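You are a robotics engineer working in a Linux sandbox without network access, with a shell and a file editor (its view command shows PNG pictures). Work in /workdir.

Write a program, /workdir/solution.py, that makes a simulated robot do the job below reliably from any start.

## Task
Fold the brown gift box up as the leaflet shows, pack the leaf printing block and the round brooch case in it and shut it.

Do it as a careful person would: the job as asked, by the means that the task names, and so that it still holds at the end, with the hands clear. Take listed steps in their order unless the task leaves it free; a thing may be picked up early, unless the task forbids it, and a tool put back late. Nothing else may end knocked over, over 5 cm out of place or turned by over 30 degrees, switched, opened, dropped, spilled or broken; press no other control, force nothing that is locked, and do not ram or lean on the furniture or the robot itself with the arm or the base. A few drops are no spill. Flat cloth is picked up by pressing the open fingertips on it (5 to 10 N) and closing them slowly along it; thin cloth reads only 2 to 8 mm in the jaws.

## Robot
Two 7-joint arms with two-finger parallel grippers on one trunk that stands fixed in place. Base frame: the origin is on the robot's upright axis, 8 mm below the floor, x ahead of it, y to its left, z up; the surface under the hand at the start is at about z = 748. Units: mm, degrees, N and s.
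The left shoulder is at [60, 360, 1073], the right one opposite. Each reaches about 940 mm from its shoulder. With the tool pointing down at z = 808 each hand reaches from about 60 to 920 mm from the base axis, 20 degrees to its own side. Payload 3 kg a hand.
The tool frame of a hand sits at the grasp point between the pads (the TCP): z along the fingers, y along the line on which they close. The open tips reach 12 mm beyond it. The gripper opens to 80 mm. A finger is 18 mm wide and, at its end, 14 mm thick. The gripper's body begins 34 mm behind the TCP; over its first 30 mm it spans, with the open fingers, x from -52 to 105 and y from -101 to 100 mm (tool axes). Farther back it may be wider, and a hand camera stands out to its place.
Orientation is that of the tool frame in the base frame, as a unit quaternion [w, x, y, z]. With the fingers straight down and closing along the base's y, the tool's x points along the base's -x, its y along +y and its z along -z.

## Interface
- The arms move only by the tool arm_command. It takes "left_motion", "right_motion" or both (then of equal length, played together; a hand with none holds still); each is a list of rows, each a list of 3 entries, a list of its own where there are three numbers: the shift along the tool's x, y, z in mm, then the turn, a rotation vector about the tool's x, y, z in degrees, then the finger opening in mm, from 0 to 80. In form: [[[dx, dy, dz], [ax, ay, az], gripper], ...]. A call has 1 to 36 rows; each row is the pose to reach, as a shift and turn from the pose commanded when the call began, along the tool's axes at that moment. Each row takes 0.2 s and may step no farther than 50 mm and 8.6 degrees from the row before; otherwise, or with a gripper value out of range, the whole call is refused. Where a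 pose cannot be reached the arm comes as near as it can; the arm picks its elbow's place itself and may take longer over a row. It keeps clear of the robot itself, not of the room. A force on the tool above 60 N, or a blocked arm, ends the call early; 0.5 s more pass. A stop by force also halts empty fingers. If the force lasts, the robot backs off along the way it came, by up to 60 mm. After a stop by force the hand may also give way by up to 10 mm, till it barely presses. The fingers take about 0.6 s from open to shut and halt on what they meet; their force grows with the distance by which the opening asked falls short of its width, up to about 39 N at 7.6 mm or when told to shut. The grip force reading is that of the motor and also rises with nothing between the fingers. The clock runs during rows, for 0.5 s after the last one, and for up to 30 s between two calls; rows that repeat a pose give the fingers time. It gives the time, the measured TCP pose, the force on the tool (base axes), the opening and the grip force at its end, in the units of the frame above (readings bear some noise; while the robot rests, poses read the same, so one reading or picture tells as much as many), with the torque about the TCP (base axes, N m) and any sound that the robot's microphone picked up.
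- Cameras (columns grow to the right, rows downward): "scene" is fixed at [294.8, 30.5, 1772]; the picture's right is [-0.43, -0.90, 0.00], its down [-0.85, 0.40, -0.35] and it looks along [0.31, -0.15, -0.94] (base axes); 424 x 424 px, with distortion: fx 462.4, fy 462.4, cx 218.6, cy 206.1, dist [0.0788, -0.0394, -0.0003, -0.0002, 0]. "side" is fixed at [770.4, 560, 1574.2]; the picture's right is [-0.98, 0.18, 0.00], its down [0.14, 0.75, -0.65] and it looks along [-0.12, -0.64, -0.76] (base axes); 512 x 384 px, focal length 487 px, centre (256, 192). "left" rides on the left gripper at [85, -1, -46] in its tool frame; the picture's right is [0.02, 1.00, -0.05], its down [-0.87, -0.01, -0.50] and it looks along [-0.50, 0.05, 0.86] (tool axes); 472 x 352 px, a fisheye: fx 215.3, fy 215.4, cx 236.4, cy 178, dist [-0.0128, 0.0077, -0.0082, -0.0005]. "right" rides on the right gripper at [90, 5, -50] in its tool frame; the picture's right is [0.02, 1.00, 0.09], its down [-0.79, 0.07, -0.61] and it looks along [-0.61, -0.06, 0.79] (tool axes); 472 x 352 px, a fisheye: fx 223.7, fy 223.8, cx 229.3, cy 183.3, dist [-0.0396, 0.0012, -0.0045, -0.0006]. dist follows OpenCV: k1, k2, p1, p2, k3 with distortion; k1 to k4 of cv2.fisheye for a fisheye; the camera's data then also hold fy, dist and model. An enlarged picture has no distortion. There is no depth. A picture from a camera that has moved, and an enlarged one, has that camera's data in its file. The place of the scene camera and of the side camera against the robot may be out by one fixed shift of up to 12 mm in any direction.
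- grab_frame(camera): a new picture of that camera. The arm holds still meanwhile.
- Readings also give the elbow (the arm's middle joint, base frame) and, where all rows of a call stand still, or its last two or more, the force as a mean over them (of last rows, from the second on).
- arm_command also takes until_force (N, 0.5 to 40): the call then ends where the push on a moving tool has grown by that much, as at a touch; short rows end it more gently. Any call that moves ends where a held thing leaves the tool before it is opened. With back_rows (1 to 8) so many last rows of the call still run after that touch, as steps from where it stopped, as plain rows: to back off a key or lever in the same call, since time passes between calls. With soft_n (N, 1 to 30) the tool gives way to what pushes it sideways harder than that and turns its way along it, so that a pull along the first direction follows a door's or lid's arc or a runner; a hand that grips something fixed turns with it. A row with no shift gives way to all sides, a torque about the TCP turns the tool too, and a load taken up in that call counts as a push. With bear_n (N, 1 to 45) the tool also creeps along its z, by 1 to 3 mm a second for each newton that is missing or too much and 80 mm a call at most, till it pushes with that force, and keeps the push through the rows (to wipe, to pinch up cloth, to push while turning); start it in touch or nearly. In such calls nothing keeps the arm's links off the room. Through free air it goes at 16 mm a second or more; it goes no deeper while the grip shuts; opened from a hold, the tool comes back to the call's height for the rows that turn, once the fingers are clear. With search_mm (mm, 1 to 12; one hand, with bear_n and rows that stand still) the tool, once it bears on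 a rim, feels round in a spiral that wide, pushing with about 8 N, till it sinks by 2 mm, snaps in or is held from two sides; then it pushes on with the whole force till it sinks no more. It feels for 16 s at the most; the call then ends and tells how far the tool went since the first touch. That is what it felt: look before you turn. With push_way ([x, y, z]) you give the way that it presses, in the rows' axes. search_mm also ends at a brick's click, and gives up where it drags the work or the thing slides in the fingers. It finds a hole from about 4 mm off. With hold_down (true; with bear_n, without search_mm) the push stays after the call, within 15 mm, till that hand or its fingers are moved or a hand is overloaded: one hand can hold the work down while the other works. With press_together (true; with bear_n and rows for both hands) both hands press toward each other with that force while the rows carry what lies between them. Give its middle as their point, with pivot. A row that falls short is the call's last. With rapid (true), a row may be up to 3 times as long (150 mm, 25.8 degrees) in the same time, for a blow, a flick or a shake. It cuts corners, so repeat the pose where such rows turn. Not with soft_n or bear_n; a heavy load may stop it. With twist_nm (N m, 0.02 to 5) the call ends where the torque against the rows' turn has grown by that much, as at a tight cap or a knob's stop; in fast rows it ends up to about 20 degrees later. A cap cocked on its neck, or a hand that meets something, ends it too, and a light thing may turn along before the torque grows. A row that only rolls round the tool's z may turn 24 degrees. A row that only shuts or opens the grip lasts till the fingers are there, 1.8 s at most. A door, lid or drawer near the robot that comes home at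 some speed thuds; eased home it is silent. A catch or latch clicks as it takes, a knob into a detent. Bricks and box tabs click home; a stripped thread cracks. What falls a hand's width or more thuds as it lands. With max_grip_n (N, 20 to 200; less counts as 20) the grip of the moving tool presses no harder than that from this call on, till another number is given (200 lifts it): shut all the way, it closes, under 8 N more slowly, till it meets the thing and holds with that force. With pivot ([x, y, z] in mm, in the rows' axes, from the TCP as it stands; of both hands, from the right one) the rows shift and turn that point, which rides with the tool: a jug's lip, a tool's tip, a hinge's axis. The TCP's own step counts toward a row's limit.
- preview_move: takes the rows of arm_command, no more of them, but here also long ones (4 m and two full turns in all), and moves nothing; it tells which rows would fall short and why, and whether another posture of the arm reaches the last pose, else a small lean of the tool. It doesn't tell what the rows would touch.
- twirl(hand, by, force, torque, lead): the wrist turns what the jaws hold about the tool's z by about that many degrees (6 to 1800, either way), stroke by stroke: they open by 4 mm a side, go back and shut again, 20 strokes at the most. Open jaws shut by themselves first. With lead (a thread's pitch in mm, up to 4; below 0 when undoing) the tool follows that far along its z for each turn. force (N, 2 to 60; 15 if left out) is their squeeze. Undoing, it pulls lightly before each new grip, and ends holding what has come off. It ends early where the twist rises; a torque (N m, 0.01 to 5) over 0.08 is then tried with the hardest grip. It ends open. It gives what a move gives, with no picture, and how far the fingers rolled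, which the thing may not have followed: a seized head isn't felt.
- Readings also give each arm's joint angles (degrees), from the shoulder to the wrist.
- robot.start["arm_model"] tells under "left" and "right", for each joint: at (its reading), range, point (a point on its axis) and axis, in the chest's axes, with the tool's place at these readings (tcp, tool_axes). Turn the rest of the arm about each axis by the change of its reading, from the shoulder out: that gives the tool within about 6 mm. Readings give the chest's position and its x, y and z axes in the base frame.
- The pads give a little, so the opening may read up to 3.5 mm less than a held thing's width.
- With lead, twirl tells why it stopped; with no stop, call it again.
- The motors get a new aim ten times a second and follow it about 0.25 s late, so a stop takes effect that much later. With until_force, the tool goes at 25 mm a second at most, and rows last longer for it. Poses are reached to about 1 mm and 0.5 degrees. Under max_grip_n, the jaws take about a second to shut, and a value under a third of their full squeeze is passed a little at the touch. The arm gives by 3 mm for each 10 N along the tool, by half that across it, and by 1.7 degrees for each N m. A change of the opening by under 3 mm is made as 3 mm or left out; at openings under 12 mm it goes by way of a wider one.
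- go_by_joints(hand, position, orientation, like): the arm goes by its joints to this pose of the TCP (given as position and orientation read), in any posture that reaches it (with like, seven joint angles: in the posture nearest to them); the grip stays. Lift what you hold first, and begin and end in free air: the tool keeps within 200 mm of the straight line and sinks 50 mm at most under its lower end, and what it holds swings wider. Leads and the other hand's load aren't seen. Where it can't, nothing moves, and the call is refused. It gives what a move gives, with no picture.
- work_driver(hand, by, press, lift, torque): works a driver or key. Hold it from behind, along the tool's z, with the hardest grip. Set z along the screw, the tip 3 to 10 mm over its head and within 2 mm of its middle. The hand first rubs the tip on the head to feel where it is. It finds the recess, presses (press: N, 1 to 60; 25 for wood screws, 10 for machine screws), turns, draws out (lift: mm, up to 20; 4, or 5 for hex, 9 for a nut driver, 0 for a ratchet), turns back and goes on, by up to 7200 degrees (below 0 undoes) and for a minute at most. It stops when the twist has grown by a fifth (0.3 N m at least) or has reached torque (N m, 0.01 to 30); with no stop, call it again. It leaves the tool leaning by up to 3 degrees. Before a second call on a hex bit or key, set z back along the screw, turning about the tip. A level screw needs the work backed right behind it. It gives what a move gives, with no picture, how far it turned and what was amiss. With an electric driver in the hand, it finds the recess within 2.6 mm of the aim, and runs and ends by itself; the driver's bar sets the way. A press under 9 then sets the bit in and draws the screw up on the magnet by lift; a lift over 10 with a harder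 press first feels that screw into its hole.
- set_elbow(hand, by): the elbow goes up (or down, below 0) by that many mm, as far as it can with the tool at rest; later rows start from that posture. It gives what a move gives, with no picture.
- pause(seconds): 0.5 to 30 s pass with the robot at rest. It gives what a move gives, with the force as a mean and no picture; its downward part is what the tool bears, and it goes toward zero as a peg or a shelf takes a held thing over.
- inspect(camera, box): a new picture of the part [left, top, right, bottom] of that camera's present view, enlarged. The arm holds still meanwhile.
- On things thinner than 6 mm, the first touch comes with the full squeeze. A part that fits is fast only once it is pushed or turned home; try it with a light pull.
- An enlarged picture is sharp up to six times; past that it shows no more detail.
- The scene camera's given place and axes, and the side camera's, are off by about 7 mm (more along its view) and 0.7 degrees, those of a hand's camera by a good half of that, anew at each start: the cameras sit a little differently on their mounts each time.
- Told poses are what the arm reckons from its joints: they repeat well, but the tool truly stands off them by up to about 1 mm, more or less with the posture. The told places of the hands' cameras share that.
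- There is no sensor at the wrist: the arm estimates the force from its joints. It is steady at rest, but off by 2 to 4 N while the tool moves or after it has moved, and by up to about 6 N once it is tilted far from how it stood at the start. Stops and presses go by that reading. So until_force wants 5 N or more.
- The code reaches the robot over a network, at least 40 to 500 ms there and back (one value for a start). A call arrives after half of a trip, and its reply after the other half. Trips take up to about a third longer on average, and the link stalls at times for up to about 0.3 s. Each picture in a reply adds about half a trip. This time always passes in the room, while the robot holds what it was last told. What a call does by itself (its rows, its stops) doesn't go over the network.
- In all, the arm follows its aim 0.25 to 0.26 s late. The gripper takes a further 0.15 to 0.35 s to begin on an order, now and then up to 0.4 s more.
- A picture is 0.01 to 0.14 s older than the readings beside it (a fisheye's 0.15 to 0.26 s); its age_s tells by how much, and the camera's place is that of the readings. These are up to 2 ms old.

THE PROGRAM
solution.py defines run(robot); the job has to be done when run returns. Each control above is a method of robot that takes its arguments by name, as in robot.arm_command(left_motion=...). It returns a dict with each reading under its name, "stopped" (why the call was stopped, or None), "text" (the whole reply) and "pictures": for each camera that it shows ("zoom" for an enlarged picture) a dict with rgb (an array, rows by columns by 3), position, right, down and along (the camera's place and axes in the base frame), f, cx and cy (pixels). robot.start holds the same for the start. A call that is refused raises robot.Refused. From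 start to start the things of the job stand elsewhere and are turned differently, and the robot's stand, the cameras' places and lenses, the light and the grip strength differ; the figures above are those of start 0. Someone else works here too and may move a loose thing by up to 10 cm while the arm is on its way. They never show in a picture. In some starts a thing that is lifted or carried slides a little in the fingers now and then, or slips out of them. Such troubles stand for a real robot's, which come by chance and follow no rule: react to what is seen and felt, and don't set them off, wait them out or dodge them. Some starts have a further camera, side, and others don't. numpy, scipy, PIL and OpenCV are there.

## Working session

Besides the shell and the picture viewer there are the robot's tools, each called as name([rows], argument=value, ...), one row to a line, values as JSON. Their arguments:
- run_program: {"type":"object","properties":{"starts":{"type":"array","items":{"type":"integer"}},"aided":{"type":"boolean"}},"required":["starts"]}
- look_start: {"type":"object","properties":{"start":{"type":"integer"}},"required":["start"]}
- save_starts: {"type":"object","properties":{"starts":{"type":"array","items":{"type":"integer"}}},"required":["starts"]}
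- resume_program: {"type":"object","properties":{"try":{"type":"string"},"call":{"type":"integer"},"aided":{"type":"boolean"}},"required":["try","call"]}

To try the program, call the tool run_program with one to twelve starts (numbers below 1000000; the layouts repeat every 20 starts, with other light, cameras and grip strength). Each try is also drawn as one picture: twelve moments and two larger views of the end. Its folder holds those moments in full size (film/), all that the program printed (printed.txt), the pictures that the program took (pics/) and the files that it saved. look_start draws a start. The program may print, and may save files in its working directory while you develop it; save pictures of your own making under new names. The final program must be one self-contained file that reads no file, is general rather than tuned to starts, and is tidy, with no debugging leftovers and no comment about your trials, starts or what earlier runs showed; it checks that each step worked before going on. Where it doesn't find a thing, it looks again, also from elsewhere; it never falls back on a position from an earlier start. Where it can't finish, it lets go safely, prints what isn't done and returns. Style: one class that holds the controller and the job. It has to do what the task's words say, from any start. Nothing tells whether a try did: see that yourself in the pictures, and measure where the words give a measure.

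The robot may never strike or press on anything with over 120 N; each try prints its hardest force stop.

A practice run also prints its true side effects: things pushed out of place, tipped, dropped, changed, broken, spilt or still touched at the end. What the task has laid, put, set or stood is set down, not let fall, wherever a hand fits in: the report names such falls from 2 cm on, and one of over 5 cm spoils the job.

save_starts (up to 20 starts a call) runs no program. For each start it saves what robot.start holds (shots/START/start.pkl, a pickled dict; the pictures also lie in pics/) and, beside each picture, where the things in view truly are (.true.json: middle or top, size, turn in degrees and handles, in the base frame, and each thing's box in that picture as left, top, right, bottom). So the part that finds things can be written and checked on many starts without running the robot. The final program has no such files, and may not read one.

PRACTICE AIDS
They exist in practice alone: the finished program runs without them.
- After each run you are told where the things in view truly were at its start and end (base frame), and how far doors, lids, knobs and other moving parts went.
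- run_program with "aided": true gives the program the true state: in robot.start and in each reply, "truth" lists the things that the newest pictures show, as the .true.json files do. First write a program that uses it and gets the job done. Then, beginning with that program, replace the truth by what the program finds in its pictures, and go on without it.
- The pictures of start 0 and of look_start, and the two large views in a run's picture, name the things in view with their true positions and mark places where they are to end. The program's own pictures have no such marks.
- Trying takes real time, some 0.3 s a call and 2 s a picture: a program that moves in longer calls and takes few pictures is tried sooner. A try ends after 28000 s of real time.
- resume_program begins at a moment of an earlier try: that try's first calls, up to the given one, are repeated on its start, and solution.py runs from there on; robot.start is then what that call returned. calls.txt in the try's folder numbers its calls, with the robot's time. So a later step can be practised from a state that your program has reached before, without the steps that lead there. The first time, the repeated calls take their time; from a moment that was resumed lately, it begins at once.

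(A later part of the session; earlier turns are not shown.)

```bash
cd /workdir && wc -l dev/src/*.py && cat dev/src/a_head.py dev/src/b_move.py
```

```text
  153 dev/src/a_head.py
  152 dev/src/b_move.py
  200 dev/src/c_see.py
  190 dev/src/d_plan.py
  303 dev/src/e_fold.py
   35 dev/src/f_pack.py
 1033 total
"""Fold a mailer-style gift box from its flat blank, pack two things in it and shut it.

Places are given in the box frame: its origin lies on the table under the middle of the box's floor,
y points to the front wall, z up. Lengths are in mm, angles in degrees; places on the table's map are x + iy.
"""
import itertools
import re

import cv2
import numpy as np
from scipy import ndimage
from scipy.optimize import least_squares
from scipy.spatial.transform import Rotation

X, Y, Z = np.eye(3)
DOWN = np.diag([-1., 1., -1.])
HANDS = {'left': 1, 'right': -1}    # the sign of y on each hand's own side
TIP = 12.3                          # from the TCP to the fingertips
BROWN = .10                         # warmth from which a pixel counts as card or wood
SET_TIME = 14                       # seconds that a fold is held, so that the crease takes it
WALLS = {'side': (76.5, 49.5), 'wing': (72, 41.2)}    # x of the crease, width of the panel
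SHOULDER = {'left': 60 + 360j, 'right': 60 - 360j}

# What a stage needs around the box: half the outline of the zone that the hands sweep, a place that must be
# on the table, the left wrist's farthest place and the right wrist's nearest.
TRAY_STAGE = ((290j, 40 + 290j, 110 + 225j, 145 + 150j, 178 + 75j, 178 - 60j, 145 - 150j, 125 - 265j, 65 - 335j, -335j),
              -138 - 45j, 85 + 119j, -100 - 95j)
LID_STAGE = ((130j, 110 + 125j, 120, 125 - 140j, 168 - 200j, 168 - 290j, 110 - 400j, 110 - 520j, -520j),
             -125 - 230j, -100j, -89 - 285j)


def vec(*parts):
    return np.array(parts, float)


def sin(angle):
    return np.sin(np.radians(angle))


def cos(angle):
    return np.cos(np.radians(angle))


def heading(way):
    return np.degrees(np.arctan2(way[1], way[0]))


def wrap(angle):
    return (angle + 180) % 360 - 180


def unit(v):
    return v / (np.linalg.norm(v, axis=-1, keepdims=True) + 1e-9)


def rot(axis, angle=1.):
    return Rotation.from_rotvec(np.asarray(axis, float) * angle, degrees=True).as_matrix()


def turn_between(first, second):
    return Rotation.from_matrix(first.T @ second).as_rotvec(degrees=True)


def tool(yaw=0., lean_x=0., lean_y=0.):
    """Fingers down, rolled by yaw, with the wrist leaning toward +x and +y."""
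    return rot(Y, lean_x) @ rot(X, -lean_y) @ rot(Z, yaw) @ DOWN


def placed(pose, points):
    """Box-frame points in the base frame, for a box at pose = (x, y, z, yaw)."""
    return np.asarray(points, float) @ rot(Z, pose[3]).T + pose[:3]


def flat(points):
    return points[..., 0] + 1j * points[..., 1]


def blank_panels():
    """The blank's pattern: for each panel its parent, a point on its crease, the crease's axis and its outline."""
    def whole(*half):
        return list(half) + [(-x, y) for x, y in half[::-1]]

    def mirrored(sx, sy, *points):
        return [(sx * x, sy * y) for x, y in points]

    panels = {
        'floor': (None, (0, 0), X, whole((76.5, -81.5), (76.5, 81.5))),
        'front': ('floor', (0, 81.5), X, whole((78, 81.5), (78, 130.5))),
        'top': ('front', (0, 130.5), X, whole((74, 130.5), (74, 137.5))),
        'inner': ('top', (0, 137.5), X, whole((74, 137.5), (71.3, 186))),
        'back': ('floor', (0, -81.5), -X, whole((75.5, -81.5), (75.5, -130.5))),
        'lid': ('back', (0, -130.5), -X, whole((73, -130.5), (73, -283.7))),
        'flap': ('lid', (0, -283.7), -X, whole((67.5, -283.7), (55.8, -324.2))),
    }
    for s in (1, -1):
        panels['tab', s] = ('inner', (0, 186), X, mirrored(s, 1, (24, 186), (59, 186), (58, 188.8), (25, 188.8)))
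        panels['side', s] = ('floor', (s * 76.5, 0), -s * Y,
                             mirrored(s, 1, (76.5, -78.3), (126, -78.3), (126, 78.3), (76.5, 78.3)))
        panels['wing', s] = ('lid', (s * 72, 0), -s * Y, mirrored(
            s, -1, (113.2, 181.5), (113.2, 261.2), (72, 277.4), (72, 134.5), (85, 140.3), (97, 152.7)))
        for e, end in ((1, 139.5), (-1, 134.4)):
            panels['ear', s, e] = (('side', s), (0, e * 78.3), e * X, mirrored(
                s, e, (79, 78.3), (124.2, 78.3), (124.2, end - 21), (114.3, end), (79, end)))
    return panels


PANELS = blank_panels()


def shape(folds):
    """Each panel's corners (at mid thickness) and normal in the box frame, with the creases bent as in folds."""
    frames = {None: (np.eye(3), vec(0, 0, 1.5))}
    panels = {}
    for name, (parent, crease, axis, outline) in PANELS.items():
        turn, shift = frames[parent]
        if folds.get(name):
            bent = turn @ rot(axis, folds[name])
            turn, shift = bent, shift + (turn - bent) @ vec(*crease, 0)
        frames[name] = turn, shift
        panels[name] = np.array(outline) @ turn[:, :2].T + shift, turn[:, 2]
    return panels


def steady_pushes():
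    """Arcs along which the flat blank follows two fingertips that push on one of its edges.

    Each is (the place on the edge, the way into the card, the opening, the blank's shifts, its turns).
    """
    middle, gyration = -62j, 150
    edges = [(-324.2j, 1j, 70), (188.8j, -1j, 70)]
    edges += [(s * x + 1j * y, -s, opening) for s in (1, -1) for x, y, opening in ((125, -55, 80), (125, 55, 80), (113.2, -221, 40))]
    for (place, way, opening), slant, offset in itertools.product(edges, (-.25, 0, .25), (-.33, .001, .33)):
        force = way * np.exp(1j * slant)
        bend = (np.conj(place + 1j * way * offset * opening - middle) * force).imag / gyration ** 2
        for length in (12, 25, 45, 70, 100, 140, 190):
            turns = np.exp(1j * bend * np.linspace(0, length, 4))
            yield place, way, opening, middle * (1 - turns) + force * (turns - 1) / (1j * bend), turns


class GiftBoxJob:
    def __init__(self, robot):
        self.robot = robot
        self.reading = robot.start
        self.aim = {hand: (*self.measured(hand), min(80., robot.start[hand + '_width'])) for hand in HANDS}
        self.lens = {hand: self.study_lens(hand) for hand in HANDS}
        self.mount_error = {hand: np.zeros(6) for hand in HANDS}
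        self.white = {}
        self.box = vec(0, 0, 740, 0)    # x, y, table height, yaw
        self.folds = {}
        self.kept = .59                 # the share of a fold that the card keeps
        self.clicks = 0
        self.pinning = set()            # the hands that hold the card down

    # ---------------------------------------------------------------- moving

    def measured(self, hand):
        w, x, y, z = self.reading[hand + '_orientation']
        return vec(*self.reading[hand + '_position']), Rotation.from_quat([x, y, z, w]).as_matrix()

    def force(self, hand):
        """The force on a hand in the box's axes."""
        return vec(*self.reading[hand + '_wrist_force']) @ rot(Z, self.box[3])

    def spot(self, hand, part=(0, 0, TIP)):
        """Where a point of the hand is in the box frame."""
        position, turn = self.measured(hand)
        return (position + turn @ part - self.box[:3]) @ rot(Z, self.box[3])

    def key(self, place, turn, opening, part=(0, 0, TIP)):
        """The hand pose that puts the tool-frame point `part` on a place in the box frame."""
        return placed(self.box, vec(*place) - turn @ part), rot(Z, self.box[3]) @ turn, opening

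    def take(self, reply):
        self.reading = reply
        self.clicks += sum(line.count('click') for line in reply['text'].splitlines() if 'heard' in line)

    def wait(self, seconds):
        self.take(self.robot.pause(seconds=seconds))

    def rows(self, hand, keys, step=30., swing=6.):
        """Poses from the present aim through the keys, at most step mm and swing degrees apart."""
        position, turn, _ = self.aim[hand]
        rows = []
        for goal, goal_turn, opening in keys:
            change = turn_between(turn, goal_turn)
            count = int(np.ceil(max(1, np.linalg.norm(goal - position) / step, np.linalg.norm(change) / swing)))
            rows += [(position + (goal - position) * t, turn @ rot(change, t), opening)
                     for t in np.arange(1, count + 1) / count]
            position, turn = goal, goal_turn
        return rows

    def play(self, paths, may_stop=False, **options):
        """Run rows for one hand or both. Returns why they stopped early, if that was allowed."""
        while any(paths.values()):
            motions = {}
            for hand, rows in paths.items():
                position, turn, _ = self.aim[hand]
                motions[hand + '_motion'] = [
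                    [((p - position) @ turn).round(3).tolist(), turn_between(turn, r).round(3).tolist(), float(opening)]
                    for p, r, opening in rows[:36]]
            self.take(self.robot.arm_command(**motions, **options))
            self.aim.update({hand: rows[:36][-1] for hand, rows in paths.items()})
            stopped, wanted = self.reading['stopped'], dict(self.aim)
            short = re.search(r'(left|right) hand out of reach.*?row (\d+).*short by ([\d.]+) mm', self.reading['text'])
            if stopped:
                self.aim = {hand: (*self.measured(hand), wanted[hand][2]) for hand in HANDS}
                if may_stop:
                    return stopped
                if 'held thing left' not in stopped:
                    raise RuntimeError(stopped)
                # Card that slides between the fingers stops both arms: take up their aims again and go on.
                done = int(re.search(r'row (\d+)', stopped).group(1)) - 1
            elif short:
                self.aim.update({hand: (*self.measured(hand), wanted[hand][2]) for hand in paths})
                if float(short.group(3)) > 12:
                    raise RuntimeError(short.group(0))
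                done = int(short.group(2))
            else:
                paths = {hand: rows[36:] for hand, rows in paths.items()}
                continue
            length = len(next(iter(paths.values())))
            paths = {hand: paths.get(hand, [wanted[hand]] * length)[done:] for hand in (HANDS if stopped else paths)}
            paths = {hand: self.rows(hand, rows[:1], 40, 8) + rows[1:] for hand, rows in paths.items()}
            length = max(map(len, paths.values()))
            paths = {hand: rows[:1] * (length - len(rows)) + rows for hand, rows in paths.items()}
        return None

    def move(self, hand, keys, step=30., swing=6., **options):
        return self.play({hand: self.rows(hand, keys, step, swing)}, **options)

    def touch(self, hand, key, force=6):
        """Go slowly toward a pose till the hand meets something; tells whether it did."""
        return bool(self.move(hand, [key], 4, may_stop=True, until_force=force))

    def shifted(self, hand, shift):
        """The present aim, moved along the box's axes."""
        position, turn, opening = self.aim[hand]
        return position + rot(Z, self.box[3]) @ shift, turn, opening

    def grip(self, hand, opening, **options):
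        self.move(hand, [(*self.aim[hand][:2], opening)] * 3, **options)

    @staticmethod
    def easy_roll(hand, position):
        """The roll at which the wrist's last joint is in the middle of its range."""
        return np.angle(flat(position) - SHOULDER[hand], True) - 45 * HANDS[hand]

    def eased(self, hand, key):
        """A pose, leant about its TCP as far as it takes to keep the wrist from crowding the shoulder."""
        position, turn, opening = key
        wrist = position - 210 * turn[:, 2]
        out = flat(wrist) - SHOULDER[hand]
        lack = 72 + np.sqrt(max(0, 200 ** 2 - (wrist[2] - self.box[2] - 337) ** 2)) - abs(out)
        return position, rot(unit(vec(-out.imag, out.real, 0)), np.degrees(max(lack, 0) / 200)) @ turn, opening

    def route(self, hand, key, height=110.):
        """Rows that rise, cross over and come down on a pose, rolling the way that the wrist allows."""
        def raised(pose):
            position, turn, _ = pose
            lean = unit(np.cross(-Z, turn[:, 2])) * np.degrees(np.arccos(min(1, -turn[2, 2])))
            middle = self.easy_roll(hand, position)
            roll = middle + wrap(heading((rot(lean).T @ turn @ DOWN)[:, 0]) - middle)
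            rise = max(0, self.box[2] + height - position[2])
            return vec(*position + rise * vec(*-turn[:2, 2], 1), *lean, roll)

        start, goal = raised(self.aim[hand]), raised(key)
        count = int(np.ceil(max(1, np.linalg.norm((goal - start)[:3]) / 36, np.linalg.norm((goal - start)[3:]) / 8)))
        keys = [(start[:3], *self.aim[hand][1:])]
        for t in np.arange(1, count + 1) / count:
            # Changing height at the high end keeps the hand under the other arm's wrist.
            early = t * (1 - t) * np.clip((start[2] - goal[2]) / 100, -.8, .8)
            at = start + (goal - start) * (t + early * vec(-1, -1, 1, 1, 1, 1, 0))
            keys.append((at[:3], rot(at[3:6]) @ tool(at[6]), key[2]))
        keys += [(key[0] + (goal[:3] - key[0]) * share, *key[1:]) for share in (.6, .35, .18, .06, 0)]
        rows = self.rows(hand, keys, 45, 8.5)
        return self.rows(hand, [self.eased(hand, row) for row in rows], 46, 8.55)

    def travel(self, hand, key, height=110.):
        if hand in self.pinning:
            self.pinning.remove(hand)
            self.move(hand, [self.shifted(hand, 22 * Z)], 6)
            position, turn, opening = self.aim[hand]
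            self.move(hand, [(position - 70 * turn[:, 2], turn, opening)])
            self.centre_elbow(hand)
        self.play({hand: self.route(hand, key, height)})

    def centre_elbow(self, hand):
        """Take up the present aim afresh, with the elbow straight up."""
        position, turn, _ = self.aim[hand]
        out = flat(position - 210 * turn[:, 2]) - SHOULDER[hand]
        joints = list(self.reading[hand + '_joint angles'])
        joints[:3], joints[4] = (-HANDS[hand] * np.angle(out, True), (abs(out) - 430) / 5.5, 0), 0
        self.take(self.robot.go_by_joints(hand=hand, position=position.tolist(), like=[float(angle) for angle in joints],
                                          orientation=np.roll(Rotation.from_matrix(turn).as_quat(), 1).tolist()))

    def travel_both(self, keys, height=110.):
        paths = {hand: self.route(hand, key, height) for hand, key in keys.items()}
        length = max(map(len, paths.values()))
        self.play({hand: rows + rows[-1:] * (length - len(rows)) for hand, rows in paths.items()})

    def park(self, hand):
        own = HANDS[hand]
        self.travel(hand, self.key((0, own * 330, 150), tool(-90 * own, 0, 15 * own), self.aim[hand][2]))
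        self.centre_elbow(hand)
```

```bash
cd /workdir && cat dev/src/c_see.py dev/src/d_plan.py
```

```text
    # ---------------------------------------------------------------- seeing

    def study_lens(self, hand):
        """Each pixel's ray in the camera's axes, and which pixels look past the hand itself."""
        camera = self.robot.start['pictures'][hand]
        position, turn = self.measured(hand)
        rows, columns = np.indices(camera['rgb'].shape[:2])
        plane = np.dstack([(columns - camera['cx']) / camera['f'], (rows - camera['cy']) / camera['fy']])
        angles = np.linspace(0, 1.3, 400)
        angle = np.interp(np.linalg.norm(plane, axis=2), self.distorted(camera, angles), angles)[..., None]
        rays = np.dstack([unit(plane) * np.sin(angle), np.cos(angle)])
        way = rays @ np.array([camera['right'], camera['down'], camera['along']]) @ turn
        mount = (camera['position'] - position) @ turn
        clear = (way[..., 0] * (TIP - mount[2]) > way[..., 2] * (15 - mount[0])) & (np.linalg.norm(plane, axis=2) < 1)
        return {'rays': rays.astype('f4'), 'clear': ndimage.binary_erosion(clear, iterations=3), 'mount': mount}

    @staticmethod
    def distorted(camera, angle):
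        return angle * np.polyval([*camera['dist'][::-1], 1], np.minimum(angle, 1.3) ** 2)

    def lookout(self, hand, place, roll=0., lean=15.):
        """The hand pose that holds its camera at a place in the box frame."""
        return self.key(place, rot(Z, roll) @ tool(0, lean), 80, self.lens[hand]['mount'])

    def photograph(self, hand):
        self.wait(.5)
        return self.develop(hand, self.robot.grab_frame(camera=hand)['pictures'][hand])

    def develop(self, hand, picture):
        """Add to a picture how much warmer than the grey table each pixel is."""
        rgb = cv2.GaussianBlur(picture['rgb'].astype('f4'), (0, 0), .7) + 1
        clear = self.lens[hand]['clear']
        if hand not in self.white:
            lit = rgb[clear & (rgb[..., 2] > np.percentile(rgb[..., 2][clear], 60))]
            self.white[hand] = np.median(lit / lit[:, 1:2], axis=0)
        rgb /= self.white[hand]
        warmth = (rgb[..., 0] - rgb[..., 2]) / (rgb[..., 0] + rgb[..., 2] + 10)
        return dict(picture, hand=hand, colour=np.where(clear[..., None], rgb, np.nan), warmth=np.where(clear, warmth, np.nan))

    def camera_pose(self, view, error=None):
        error = self.mount_error[view['hand']] if error is None else error
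        axes = np.array([view['right'], view['down'], view['along']]).T
        return view['position'] + axes @ error[:3], axes @ rot(error[3:])

    def sample(self, view, layer, points):
        """What a layer of the picture shows at a grid of base-frame points; NaN where it cannot see them."""
        eye, axes = self.camera_pose(view)
        way = (points - eye) @ axes
        angle = np.arctan2(np.hypot(way[..., 0], way[..., 1]), way[..., 2])
        pixels = unit(way[..., :2]) * self.distorted(view, angle)[..., None] * (view['f'], view['fy']) + (view['cx'], view['cy'])
        return cv2.remap(view[layer], pixels.astype('f4'), None, cv2.INTER_LINEAR, borderValue=(np.nan,) * 3)

    def table_grid(self, cell, height=0.):
        x, y = np.meshgrid(np.arange(100, 1100, cell), np.arange(-900, 600, cell), indexing='ij')
        return np.dstack([x, y, np.full(x.shape, self.box[2] + height)])

    @staticmethod
    def silhouette(eye, folds):
        """The panels as a camera at eye (box frame) sees them against the table: (corners, their shadows)."""
        for corners, normal in shape(folds).values():
            corners = np.vstack([corners, corners + 1.5 * normal * np.sign((eye - corners[0]) @ normal)])
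            shadows = (eye + (corners - eye) * eye[2] / np.maximum(eye[2] - corners[:, 2:], 20))[:, :2]
            hull = cv2.convexHull(shadows.astype('f4'), returnPoints=False)[:, 0]
            yield corners[hull], shadows[hull]

    def search_box(self, view):
        """Find the box anywhere in a picture by sliding and turning its silhouette over the table."""
        grid = self.table_grid(6)
        brown = np.nan_to_num(np.clip((self.sample(view, 'warmth', grid) - BROWN) * 20, -1, 1))
        brown = np.pad(brown, 60)
        pattern = np.zeros((121, 121), 'f4')
        for _, shadows in self.silhouette(vec(0, -70, view['position'][2] - self.box[2]), self.folds):
            cv2.fillConvexPoly(pattern, np.round(shadows[:, ::-1] / 6 + 60).astype('i4'), 1)
        pattern = 3 * pattern - 2 * cv2.dilate(pattern, np.ones((7, 7)))
        best = -np.inf
        for yaw in range(-180, 180, 3):
            turned = cv2.warpAffine(pattern, cv2.getRotationMatrix2D((60, 60), yaw, 1), (121, 121))
            _, score, _, (column, row) = cv2.minMaxLoc(cv2.matchTemplate(brown, turned, cv2.TM_CCORR))
            if score > best:
                best, self.box = score, vec(*grid[row, column], yaw)

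    def guess_folds(self, view, creases):
        """Set each named crease to the angle at which the silhouette best covers the brown in the picture."""
        x, y = np.mgrid[-250:250, -450:300]
        warmth = self.sample(view, 'warmth', placed(self.box, np.dstack([x, y, 0 * x])))
        brown = np.nan_to_num(np.clip((warmth - BROWN) * 20, -1, 1))
        eye = (self.camera_pose(view)[0] - self.box[:3]) @ rot(Z, self.box[3])

        def cover(name, angle):
            covered = np.zeros(x.shape, 'u1')
            for _, shadows in self.silhouette(eye, {**self.folds, name: angle}):
                cv2.fillConvexPoly(covered, np.round(shadows[:, ::-1] + (450, 250)).astype('i4'), 1)
            return (brown * covered).sum() - 2 * abs(angle - self.folds.get(name, 0))

        for crease in creases:
            self.folds = {**self.folds, crease: max(range(0, 121, 5), key=lambda angle: cover(crease, angle))}

    def match_edges(self, view, reach):
        """Pair points of the expected silhouette with card-to-table edges within reach of them."""
        eye, axes = self.camera_pose(view)
        local_eye = (eye - self.box[:3]) @ rot(Z, self.box[3])
        covered = np.zeros((1400, 1400), 'u1')
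        names, points, ways, shadows_at, normals = [], [], [], [], []
        for index, (corners, shadows) in enumerate(self.silhouette(local_eye, self.folds)):
            cv2.fillConvexPoly(covered, np.round((shadows[:, ::-1] + 700) * 16).astype('i4'), 1, shift=4)
            for k in range(len(corners)):
                run = shadows[k] - shadows[k - 1]
                length = np.linalg.norm(run)
                for t in np.linspace(3, length - 3, int(length / 4)) / length if length > 9 else ():
                    names.append(index)
                    points.append(corners[k - 1] + t * (corners[k] - corners[k - 1]))
                    ways.append(corners[k] - corners[k - 1])
                    shadows_at.append(shadows[k - 1] + t * run)
                    normals.append(vec(run[1], -run[0]) / length)
        names, points, ways, shadows_at, normals = map(np.array, (names, points, ways, shadows_at, normals))
        outer = np.ones(len(names), bool)
        for distance in (2, 4, 7):
            outer &= covered[tuple(np.clip(np.round(shadows_at + distance * normals + 700), 0, 1399).astype(int).T)] == 0
        names, points, ways, shadows_at, normals = (a[outer] for a in (names, points, ways, shadows_at, normals))
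        offsets = np.arange(-reach - 4, reach + 4.1, .5)
        lines = shadows_at[:, None] + offsets[:, None] * normals[:, None]
        lines = placed(self.box, np.dstack([lines, np.zeros(lines.shape[:2])]))
        profile = self.sample(view, 'warmth', lines)
        seen = ~np.isnan(profile).any(axis=1)
        profile = np.nan_to_num(profile)
        fall = -ndimage.gaussian_filter1d(profile, 2, axis=1, order=1, mode='nearest')
        each, peak = np.arange(len(fall)), fall[:, 8:-8].argmax(axis=1) + 8
        before, at, after = (fall[each, peak + k] for k in (-1, 0, 1))
        inside, outside = profile[each, peak - 8], profile[each, peak + 8]
        found = seen & (at >= np.maximum(before, after)) & (inside - outside > .06) & (inside > BROWN) & (outside < BROWN)
        nudge = .5 * (after - before) / np.maximum(2 * at - before - after, 1e-9)
        edges = lines[each, peak] + nudge[:, None] * (lines[each, peak + 1] - lines[each, peak])
        return {'view': view, 'panel': names[found], 'point': points[found], 'way': ways[found],
                'ray': unit(edges[found] - eye) @ axes, 'expected': names[seen]}

    def fit(self, views, creases=(), reaches=(10, 4), calibrate=False, height_known=True):
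        """Refine the box's pose, the named creases and, if asked, the cameras' mounts.

        Returns for each panel in sight the share of its silhouette that the pictures bear out.
        """
        hands = sorted({view['hand'] for view in views}) if calibrate else []
        prior = np.r_[self.box, [self.folds.get(name, 0) for name in creases], np.zeros(6 * len(hands))]
        spread = np.r_[20, 20, .05 if height_known else 20, 10, [20] * len(creases), ([3] * 3 + [.3] * 3) * len(hands)]

        def unpack(guess):
            errors = dict(zip(hands, guess[4 + len(creases):].reshape(-1, 6)))
            return guess[:4], {**self.folds, **dict(zip(creases, guess[4:]))}, {**self.mount_error, **errors}

        def frames(folds):
            return np.array([np.c_[[c[1] - c[0], c[2] - c[0], normal, c[0]], (0, 0, 0, 1)] for c, normal in shape(folds).values()])

        def misses(guess):
            box, folds, errors = unpack(guess)
            bend = unbend @ frames(folds)
            result = []
            for match in matches:
                eye, axes = self.camera_pose(match['view'], errors[match['view']['hand']])
                own = bend[match['panel']]
                ends = [placed(box, np.einsum('ni,nij->nj', p, own[:, :3, :3]) + own[:, 3, :3]) - eye
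                        for p in (match['point'], match['point'] + match['way'])]
                result.append(match['view']['f'] * (unit(np.cross(*ends)) @ axes * match['ray']).sum(axis=1))
            return np.concatenate(result)

        def softened(guess):
            miss = misses(guess)
            return np.r_[miss / np.hypot(1, miss * 6 / reach) ** .75, (guess - prior) / spread]

        guess = np.concatenate([prior[:4 + len(creases)], *(self.mount_error[hand] for hand in hands)])
        for reach in reaches:
            matches = [self.match_edges(view, reach) for view in views]
            unbend = np.linalg.inv(frames(self.folds))
            guess = least_squares(softened, guess, x_scale=spread, max_nfev=25, ftol=1e-5).x
            self.box, self.folds, self.mount_error = unpack(guess)
        agreeing = np.concatenate([match['panel'] for match in matches])[np.abs(misses(guess)) < 1.3]
        expected = np.concatenate([match['expected'] for match in matches])
        shares = {name: np.sum(agreeing == index) / np.sum(expected == index)
                  for index, name in enumerate(PANELS) if np.sum(expected == index) > 5}
        return {**shares, 'all': len(agreeing) / max(len(expected), 60)}

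    def find_goods(self, view, top=29):
        """The block (by its green leaf) and the case (by its blue lid) in a picture: {name: (middle, heading)}."""
        cell = 1.5
        grid = self.table_grid(cell, top)
        red, green, blue = np.moveaxis(self.sample(view, 'colour', grid), 2, 0)
        marks = {'block': ((2 * green - red - blue) / (red + green + blue + 15) > .065, 4, (40, 70), (15, 40)),
                 'case': (cv2.blur((blue - red) / (red + blue + 10), (3, 3)) > .04, 5, (42, 72), (42, 66))}
        found = {}
        for name, (mask, gap, lengths, widths) in marks.items():
            blobs, _ = ndimage.label(ndimage.binary_closing(mask & (self.inset(flat(grid)) > 0), iterations=gap))
            sizes = np.bincount(blobs.ravel())[1:]
            for index in np.argsort(-sizes)[:np.sum(sizes > 150)]:
                points = grid[blobs == index + 1][:, :2]
                axes = np.linalg.svd(points - points.mean(axis=0), full_matrices=False)[2]
                low, high = np.percentile(points @ axes.T, (.5, 99.5), axis=0)
                length, width = high - low
                if lengths[0] < length < lengths[1] and widths[0] < width < widths[1]:
                    found[name] = vec(*(low + high) / 2 @ axes, self.box[2]), heading(axes[0])
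                    break
        return found

    # ---------------------------------------------------------------- making room

    def map_table(self, views):
        """Find the table's near edge, and how far each place is from the other things that stand on it."""
        cell = 3
        grid = self.table_grid(cell)
        blank = np.zeros(grid.shape[:2], 'u1')
        for corners, _ in shape(self.folds).values():
            cv2.fillConvexPoly(blank, np.round((placed(self.box, corners) - grid[0, 0])[:, 1::-1] / cell).astype('i4'), 1)
        apart = ndimage.distance_transform_edt(blank == 0) * cell > 14
        rise, brown, marked, seen = (np.zeros(blank.shape) for _ in range(4))
        for view in views:
            light = np.log(self.sample(view, 'colour', grid)[..., 1])
            table = np.nanmedian(light[apart & (ndimage.distance_transform_edt(blank == 0) * cell < 60)])
            beyond, before = np.roll(light, -3, axis=0), np.roll(light, 3, axis=0)
            step = np.roll(light, -1, axis=0) - np.roll(light, 1, axis=0)
            rise += np.where(apart & (beyond > table - .4) & (beyond > before + .1) & (step > 0), np.minimum(step, .4), 0)
            brown += ndimage.binary_opening((self.sample(view, 'warmth', grid) > BROWN * 1.3) & apart, iterations=2)
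            marked += np.hypot(*np.gradient(light)) > .03
            seen += ~np.isnan(light)
        best = -1
        for inward in np.exp(1j * np.radians(np.arange(-20, 20, .5))):
            depth, under_box = (flat(grid) / inward).real.ravel(), (flat(self.box) / inward).real
            votes = np.bincount((depth // cell + 200).astype(int), rise.ravel() * (depth < under_box - 30))
            votes = np.convolve(votes, (1, 2, 1), 'same')
            if votes.max() > best:
                best, self.edge = votes.max(), (inward, (votes.argmax() - 199.5) * cell)
        on_table = apart & (self.inset(flat(grid)) > 20) & (np.abs(grid[..., 1] + 100) < 550)
        things = (brown > 0) & on_table
        things |= (marked > 0) & on_table & (ndimage.distance_transform_edt(~things) * cell < 60)
        things = ndimage.binary_opening(ndimage.binary_closing(things, iterations=8)) | (on_table & (seen == 0))
        distance = ndimage.distance_transform_edt(~things) - ndimage.distance_transform_edt(things)
        self.clearance = distance * cell, flat(grid[0, 0]), cell

    def room(self, places):
        """How far places are from the nearest thing on the table."""
        distance, corner, cell = self.clearance
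        cells = (places - corner) / cell
        return ndimage.map_coordinates(distance, (cells.real, cells.imag), order=0, mode='nearest')

    def inset(self, places):
        """How far places lie behind the table's near edge."""
        return (places / self.edge[0]).real - self.edge[1]

    def spot_cost(self, stage, places, turns):
        """How badly each of these poses of the box suits a stage."""
        def lack(margin, softness):
            return np.logaddexp(0, -margin / softness) * softness

        outline, support, farthest, nearest = stage
        zone = np.concatenate([np.linspace(a, b, int(abs(a - b) / 35) + 1, endpoint=False) for a, b in zip(outline, outline[1:])])
        zone = np.r_[zone, .4 * zone[::2].real + 1j * zone[::2].imag]
        zone = np.r_[zone, -zone.conj()]
        return (5 * lack(self.room(places[:, None] + turns[:, None] * zone).min(axis=1), 8)
                + 2.5 * lack(self.inset(places + turns * support), 8)
                + 4 * lack(765 - abs(places + turns * farthest - SHOULDER['left']), 12)
                + 8 * lack(abs(places + turns * nearest - SHOULDER['right']) - 232, 9)
                + (np.angle(turns, True) / 4) ** 2 + (np.angle(turns, True) / 14) ** 6 + abs(places - 480) / 10)

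    def choose_spot(self, stage):
        """The pose of the box that suits a stage best."""
        places = flat(self.table_grid(7)[28:100, 65:145]).ravel()
        yaws = np.arange(-21, 22, 3)
        costs = [self.spot_cost(stage, places, np.full(len(places), np.exp(1j * np.radians(yaw)))) for yaw in yaws]
        yaw, place = np.unravel_index(np.argmin(costs), np.shape(costs))
        return vec(places[place].real, places[place].imag, self.box[2], yaws[yaw])

    def plan_push(self, goal):
        """The first of up to four pushes that take the blank to a good spot; None if it lies well as it is."""
        def lack(margin):
            return np.maximum(0, -margin).reshape(*margin.shape[:2], -1).max(axis=2)

        pushes = list(steady_pushes())
        edge, way, opening, shifts, swings = map(np.array, zip(*pushes))
        outline = np.array([58 + 189j, 72 + 184j, 114 + 139j, 125 + 118j, 126 + 40j, 126 - 40j, 124 - 120j,
                            113 - 182j, 113 - 261j, 56 - 324j, -324j, 187j])
        outline = np.r_[outline, -outline[:-2].conj()]
        hand = (edge - 19 * way)[:, None, None]
        fingers = hand + way[:, None, None] * (-9 + 1j * vec(-1, 1) * (opening[:, None, None] / 2 + 14))
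        body = hand + way[:, None, None] * (-20 + 1j * vec(-100, 100))
        place, turn = np.array([flat(self.box)]), np.exp(1j * np.radians(self.box[3:]))
        spent, first = np.zeros(1), None
        best = self.spot_cost(TRAY_STAGE, place, turn)[0], None
        for _ in range(4):
            places, turns = place[:, None, None] + turn[:, None, None] * shifts, turn[:, None, None] * swings

            def at(points):
                return places[..., None] + turns[..., None] * points

            stretch = abs(at(hand) - SHOULDER['right'])
            spent = (spent[:, None] + 6 + abs(shifts[:, -1]) / 30 + 6 * lack(self.room(at(outline)[:, :, 1:]) - 12)
                     + 40 * lack(self.room(at(fingers)) - 6) + 2 * lack(self.room(at(body)) + 15)
                     + 30 * lack(np.minimum(stretch - 235, 775 - stretch)) + 12 * (lack(self.inset(at(fingers)) + 10) > 0)
                     + 2 * lack(self.inset(at(np.array([-62j, -230j, 130j]))) - (90, 30, 20))).ravel()
            place, turn = places[..., -1].ravel(), turns[..., -1].ravel()
            first = np.arange(len(pushes)) if first is None else np.repeat(first, len(pushes))
            yaw = np.angle(turn, True)
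            order = np.argsort(spent + .3 * abs(place - flat(goal)) + abs(yaw - goal[3]))[:3000]
            totals = spent[order] + self.spot_cost(TRAY_STAGE, place[order], turn[order])
            if totals.min() < best[0]:
                best = totals.min(), pushes[first[order[totals.argmin()]]]
            _, distinct = np.unique(np.c_[place.real // 25, place.imag // 25, yaw // 8][order], axis=0, return_index=True)
            place, turn, spent, first = (a[order[np.sort(distinct)[:50]]] for a in (place, turn, spent, first))
        return best[1]

    def survey(self):
        """Look over the table with both hands, find the blank and map what stands around it."""
        views = []
        for x in (400, 640):
            self.travel_both({'left': self.lookout('left', (x, 200, 480), lean=10),
                              'right': self.lookout('right', (x, -260, 480), lean=10)}, 340)
            views += [self.photograph(hand) for hand in HANDS]
        for view in views[1:]:
            self.search_box(view)
            if self.fit(views, reaches=(16, 8, 4), calibrate=True, height_known=False)['all'] > .5:
                self.map_table(views)
                return True
        self.box = vec(0, 0, 740, 0)
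        return False

    def locate(self, hand, y, creases=(), height=280):
        """Look at the box from above its end at y, and update its pose and the named creases."""
        for rise in (0, 80, 160):
            self.travel(hand, self.lookout(hand, (0, y, height + rise), -90 * HANDS[hand], rise / 10 - 5))
            self.centre_elbow(hand)
            view, folds = self.photograph(hand), self.folds
            for lost in (False, True):
                if lost:
                    self.search_box(view)
                self.fit([view], (), (12, 6))
                self.guess_folds(view, creases)
                if self.fit([view], creases, (12, 6, 4))['all'] > .55:
                    return
                self.folds = folds
        raise RuntimeError('the box is not to be seen as expected')

    def feel_table(self, hand='right'):
        """Touch the blank's floor: that gives the table's height."""
        def at(z):
            return self.key((0, 0, z), tool(90), 80)

        self.travel(hand, at(30), 150)
        if not self.touch(hand, at(-25)):
            raise RuntimeError('the table is not where it seemed')
        self.box[2] += self.spot(hand)[2] - 3
        self.move(hand, [at(-1.5)], 3)
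        self.box[2] += self.spot(hand)[2] - 3

    def push_blank(self, hand='right'):
        """Push the flat blank by its edges to where there is room to fold it."""
        goal = self.choose_spot(TRAY_STAGE)
        for _ in range(12):
            self.locate(hand, -250, height=330)
            push = self.plan_push(goal)
            if push is None:
                return
            edge, way, opening, shifts, turns = push
            middle = self.easy_roll(hand, self.box) - 40 - self.box[3]
            roll = middle + wrap(2 * (np.angle(way, True) - middle)) / 2
            centre = shifts[-1] / (1 - turns[-1])

            def at(turn, gap, z):
                place = centre + turn * (edge - (9 + gap) * way - centre)
                return self.key((place.real, place.imag, z), tool(roll + np.angle(turn, True)), opening)

            # Fingertips that start beyond the table must pass over its edge.
            z = 1 if self.inset(flat(at(1, 9, 0)[0])) > 50 else 1.9
            self.travel(hand, at(1, 9, 4))
            self.move(hand, [at(1, 9, z)] * 2)
            z += np.clip(z - self.spot(hand)[2], -.7, .7)
            blocked = self.move(hand, [at(turn, 0, z) for turn in turns[-1] ** np.linspace(0, 1, 9)], 8, 4,
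                                may_stop=True, until_force=12)
            self.move(hand, [self.shifted(hand, vec(-4 * way.real, -4 * way.imag, 4))])
            if not blocked:
                self.box = vec(*placed(self.box, (shifts[-1].real, shifts[-1].imag, 0)), self.box[3] + np.angle(turns[-1], True))
        raise RuntimeError('the blank does not go to a free place')

    def calibrate_cameras(self):
        """See the blank with each hand rolled three ways: that tells how the cameras really sit on the hands."""
        views = []
        for hand, own in (('right', -1), ('left', 1)):
            middle = self.easy_roll(hand, self.box) - self.box[3] - 15 * own
            for roll, back, height, lean in ((90, 110, 280, 5), (0, 110, 210, 12), (-90, -10, 300, 18)):
                roll = middle + roll * own
                self.travel(hand, self.lookout(hand, vec(0, 20 * own - 50, height) - back * rot(Z, roll) @ X, roll, lean))
                views.append(self.photograph(hand))
            self.park(hand)
        if self.fit(views, reaches=(10, 4, 4), calibrate=True)['all'] < .6:
            raise RuntimeError('the views of the blank do not agree')
```

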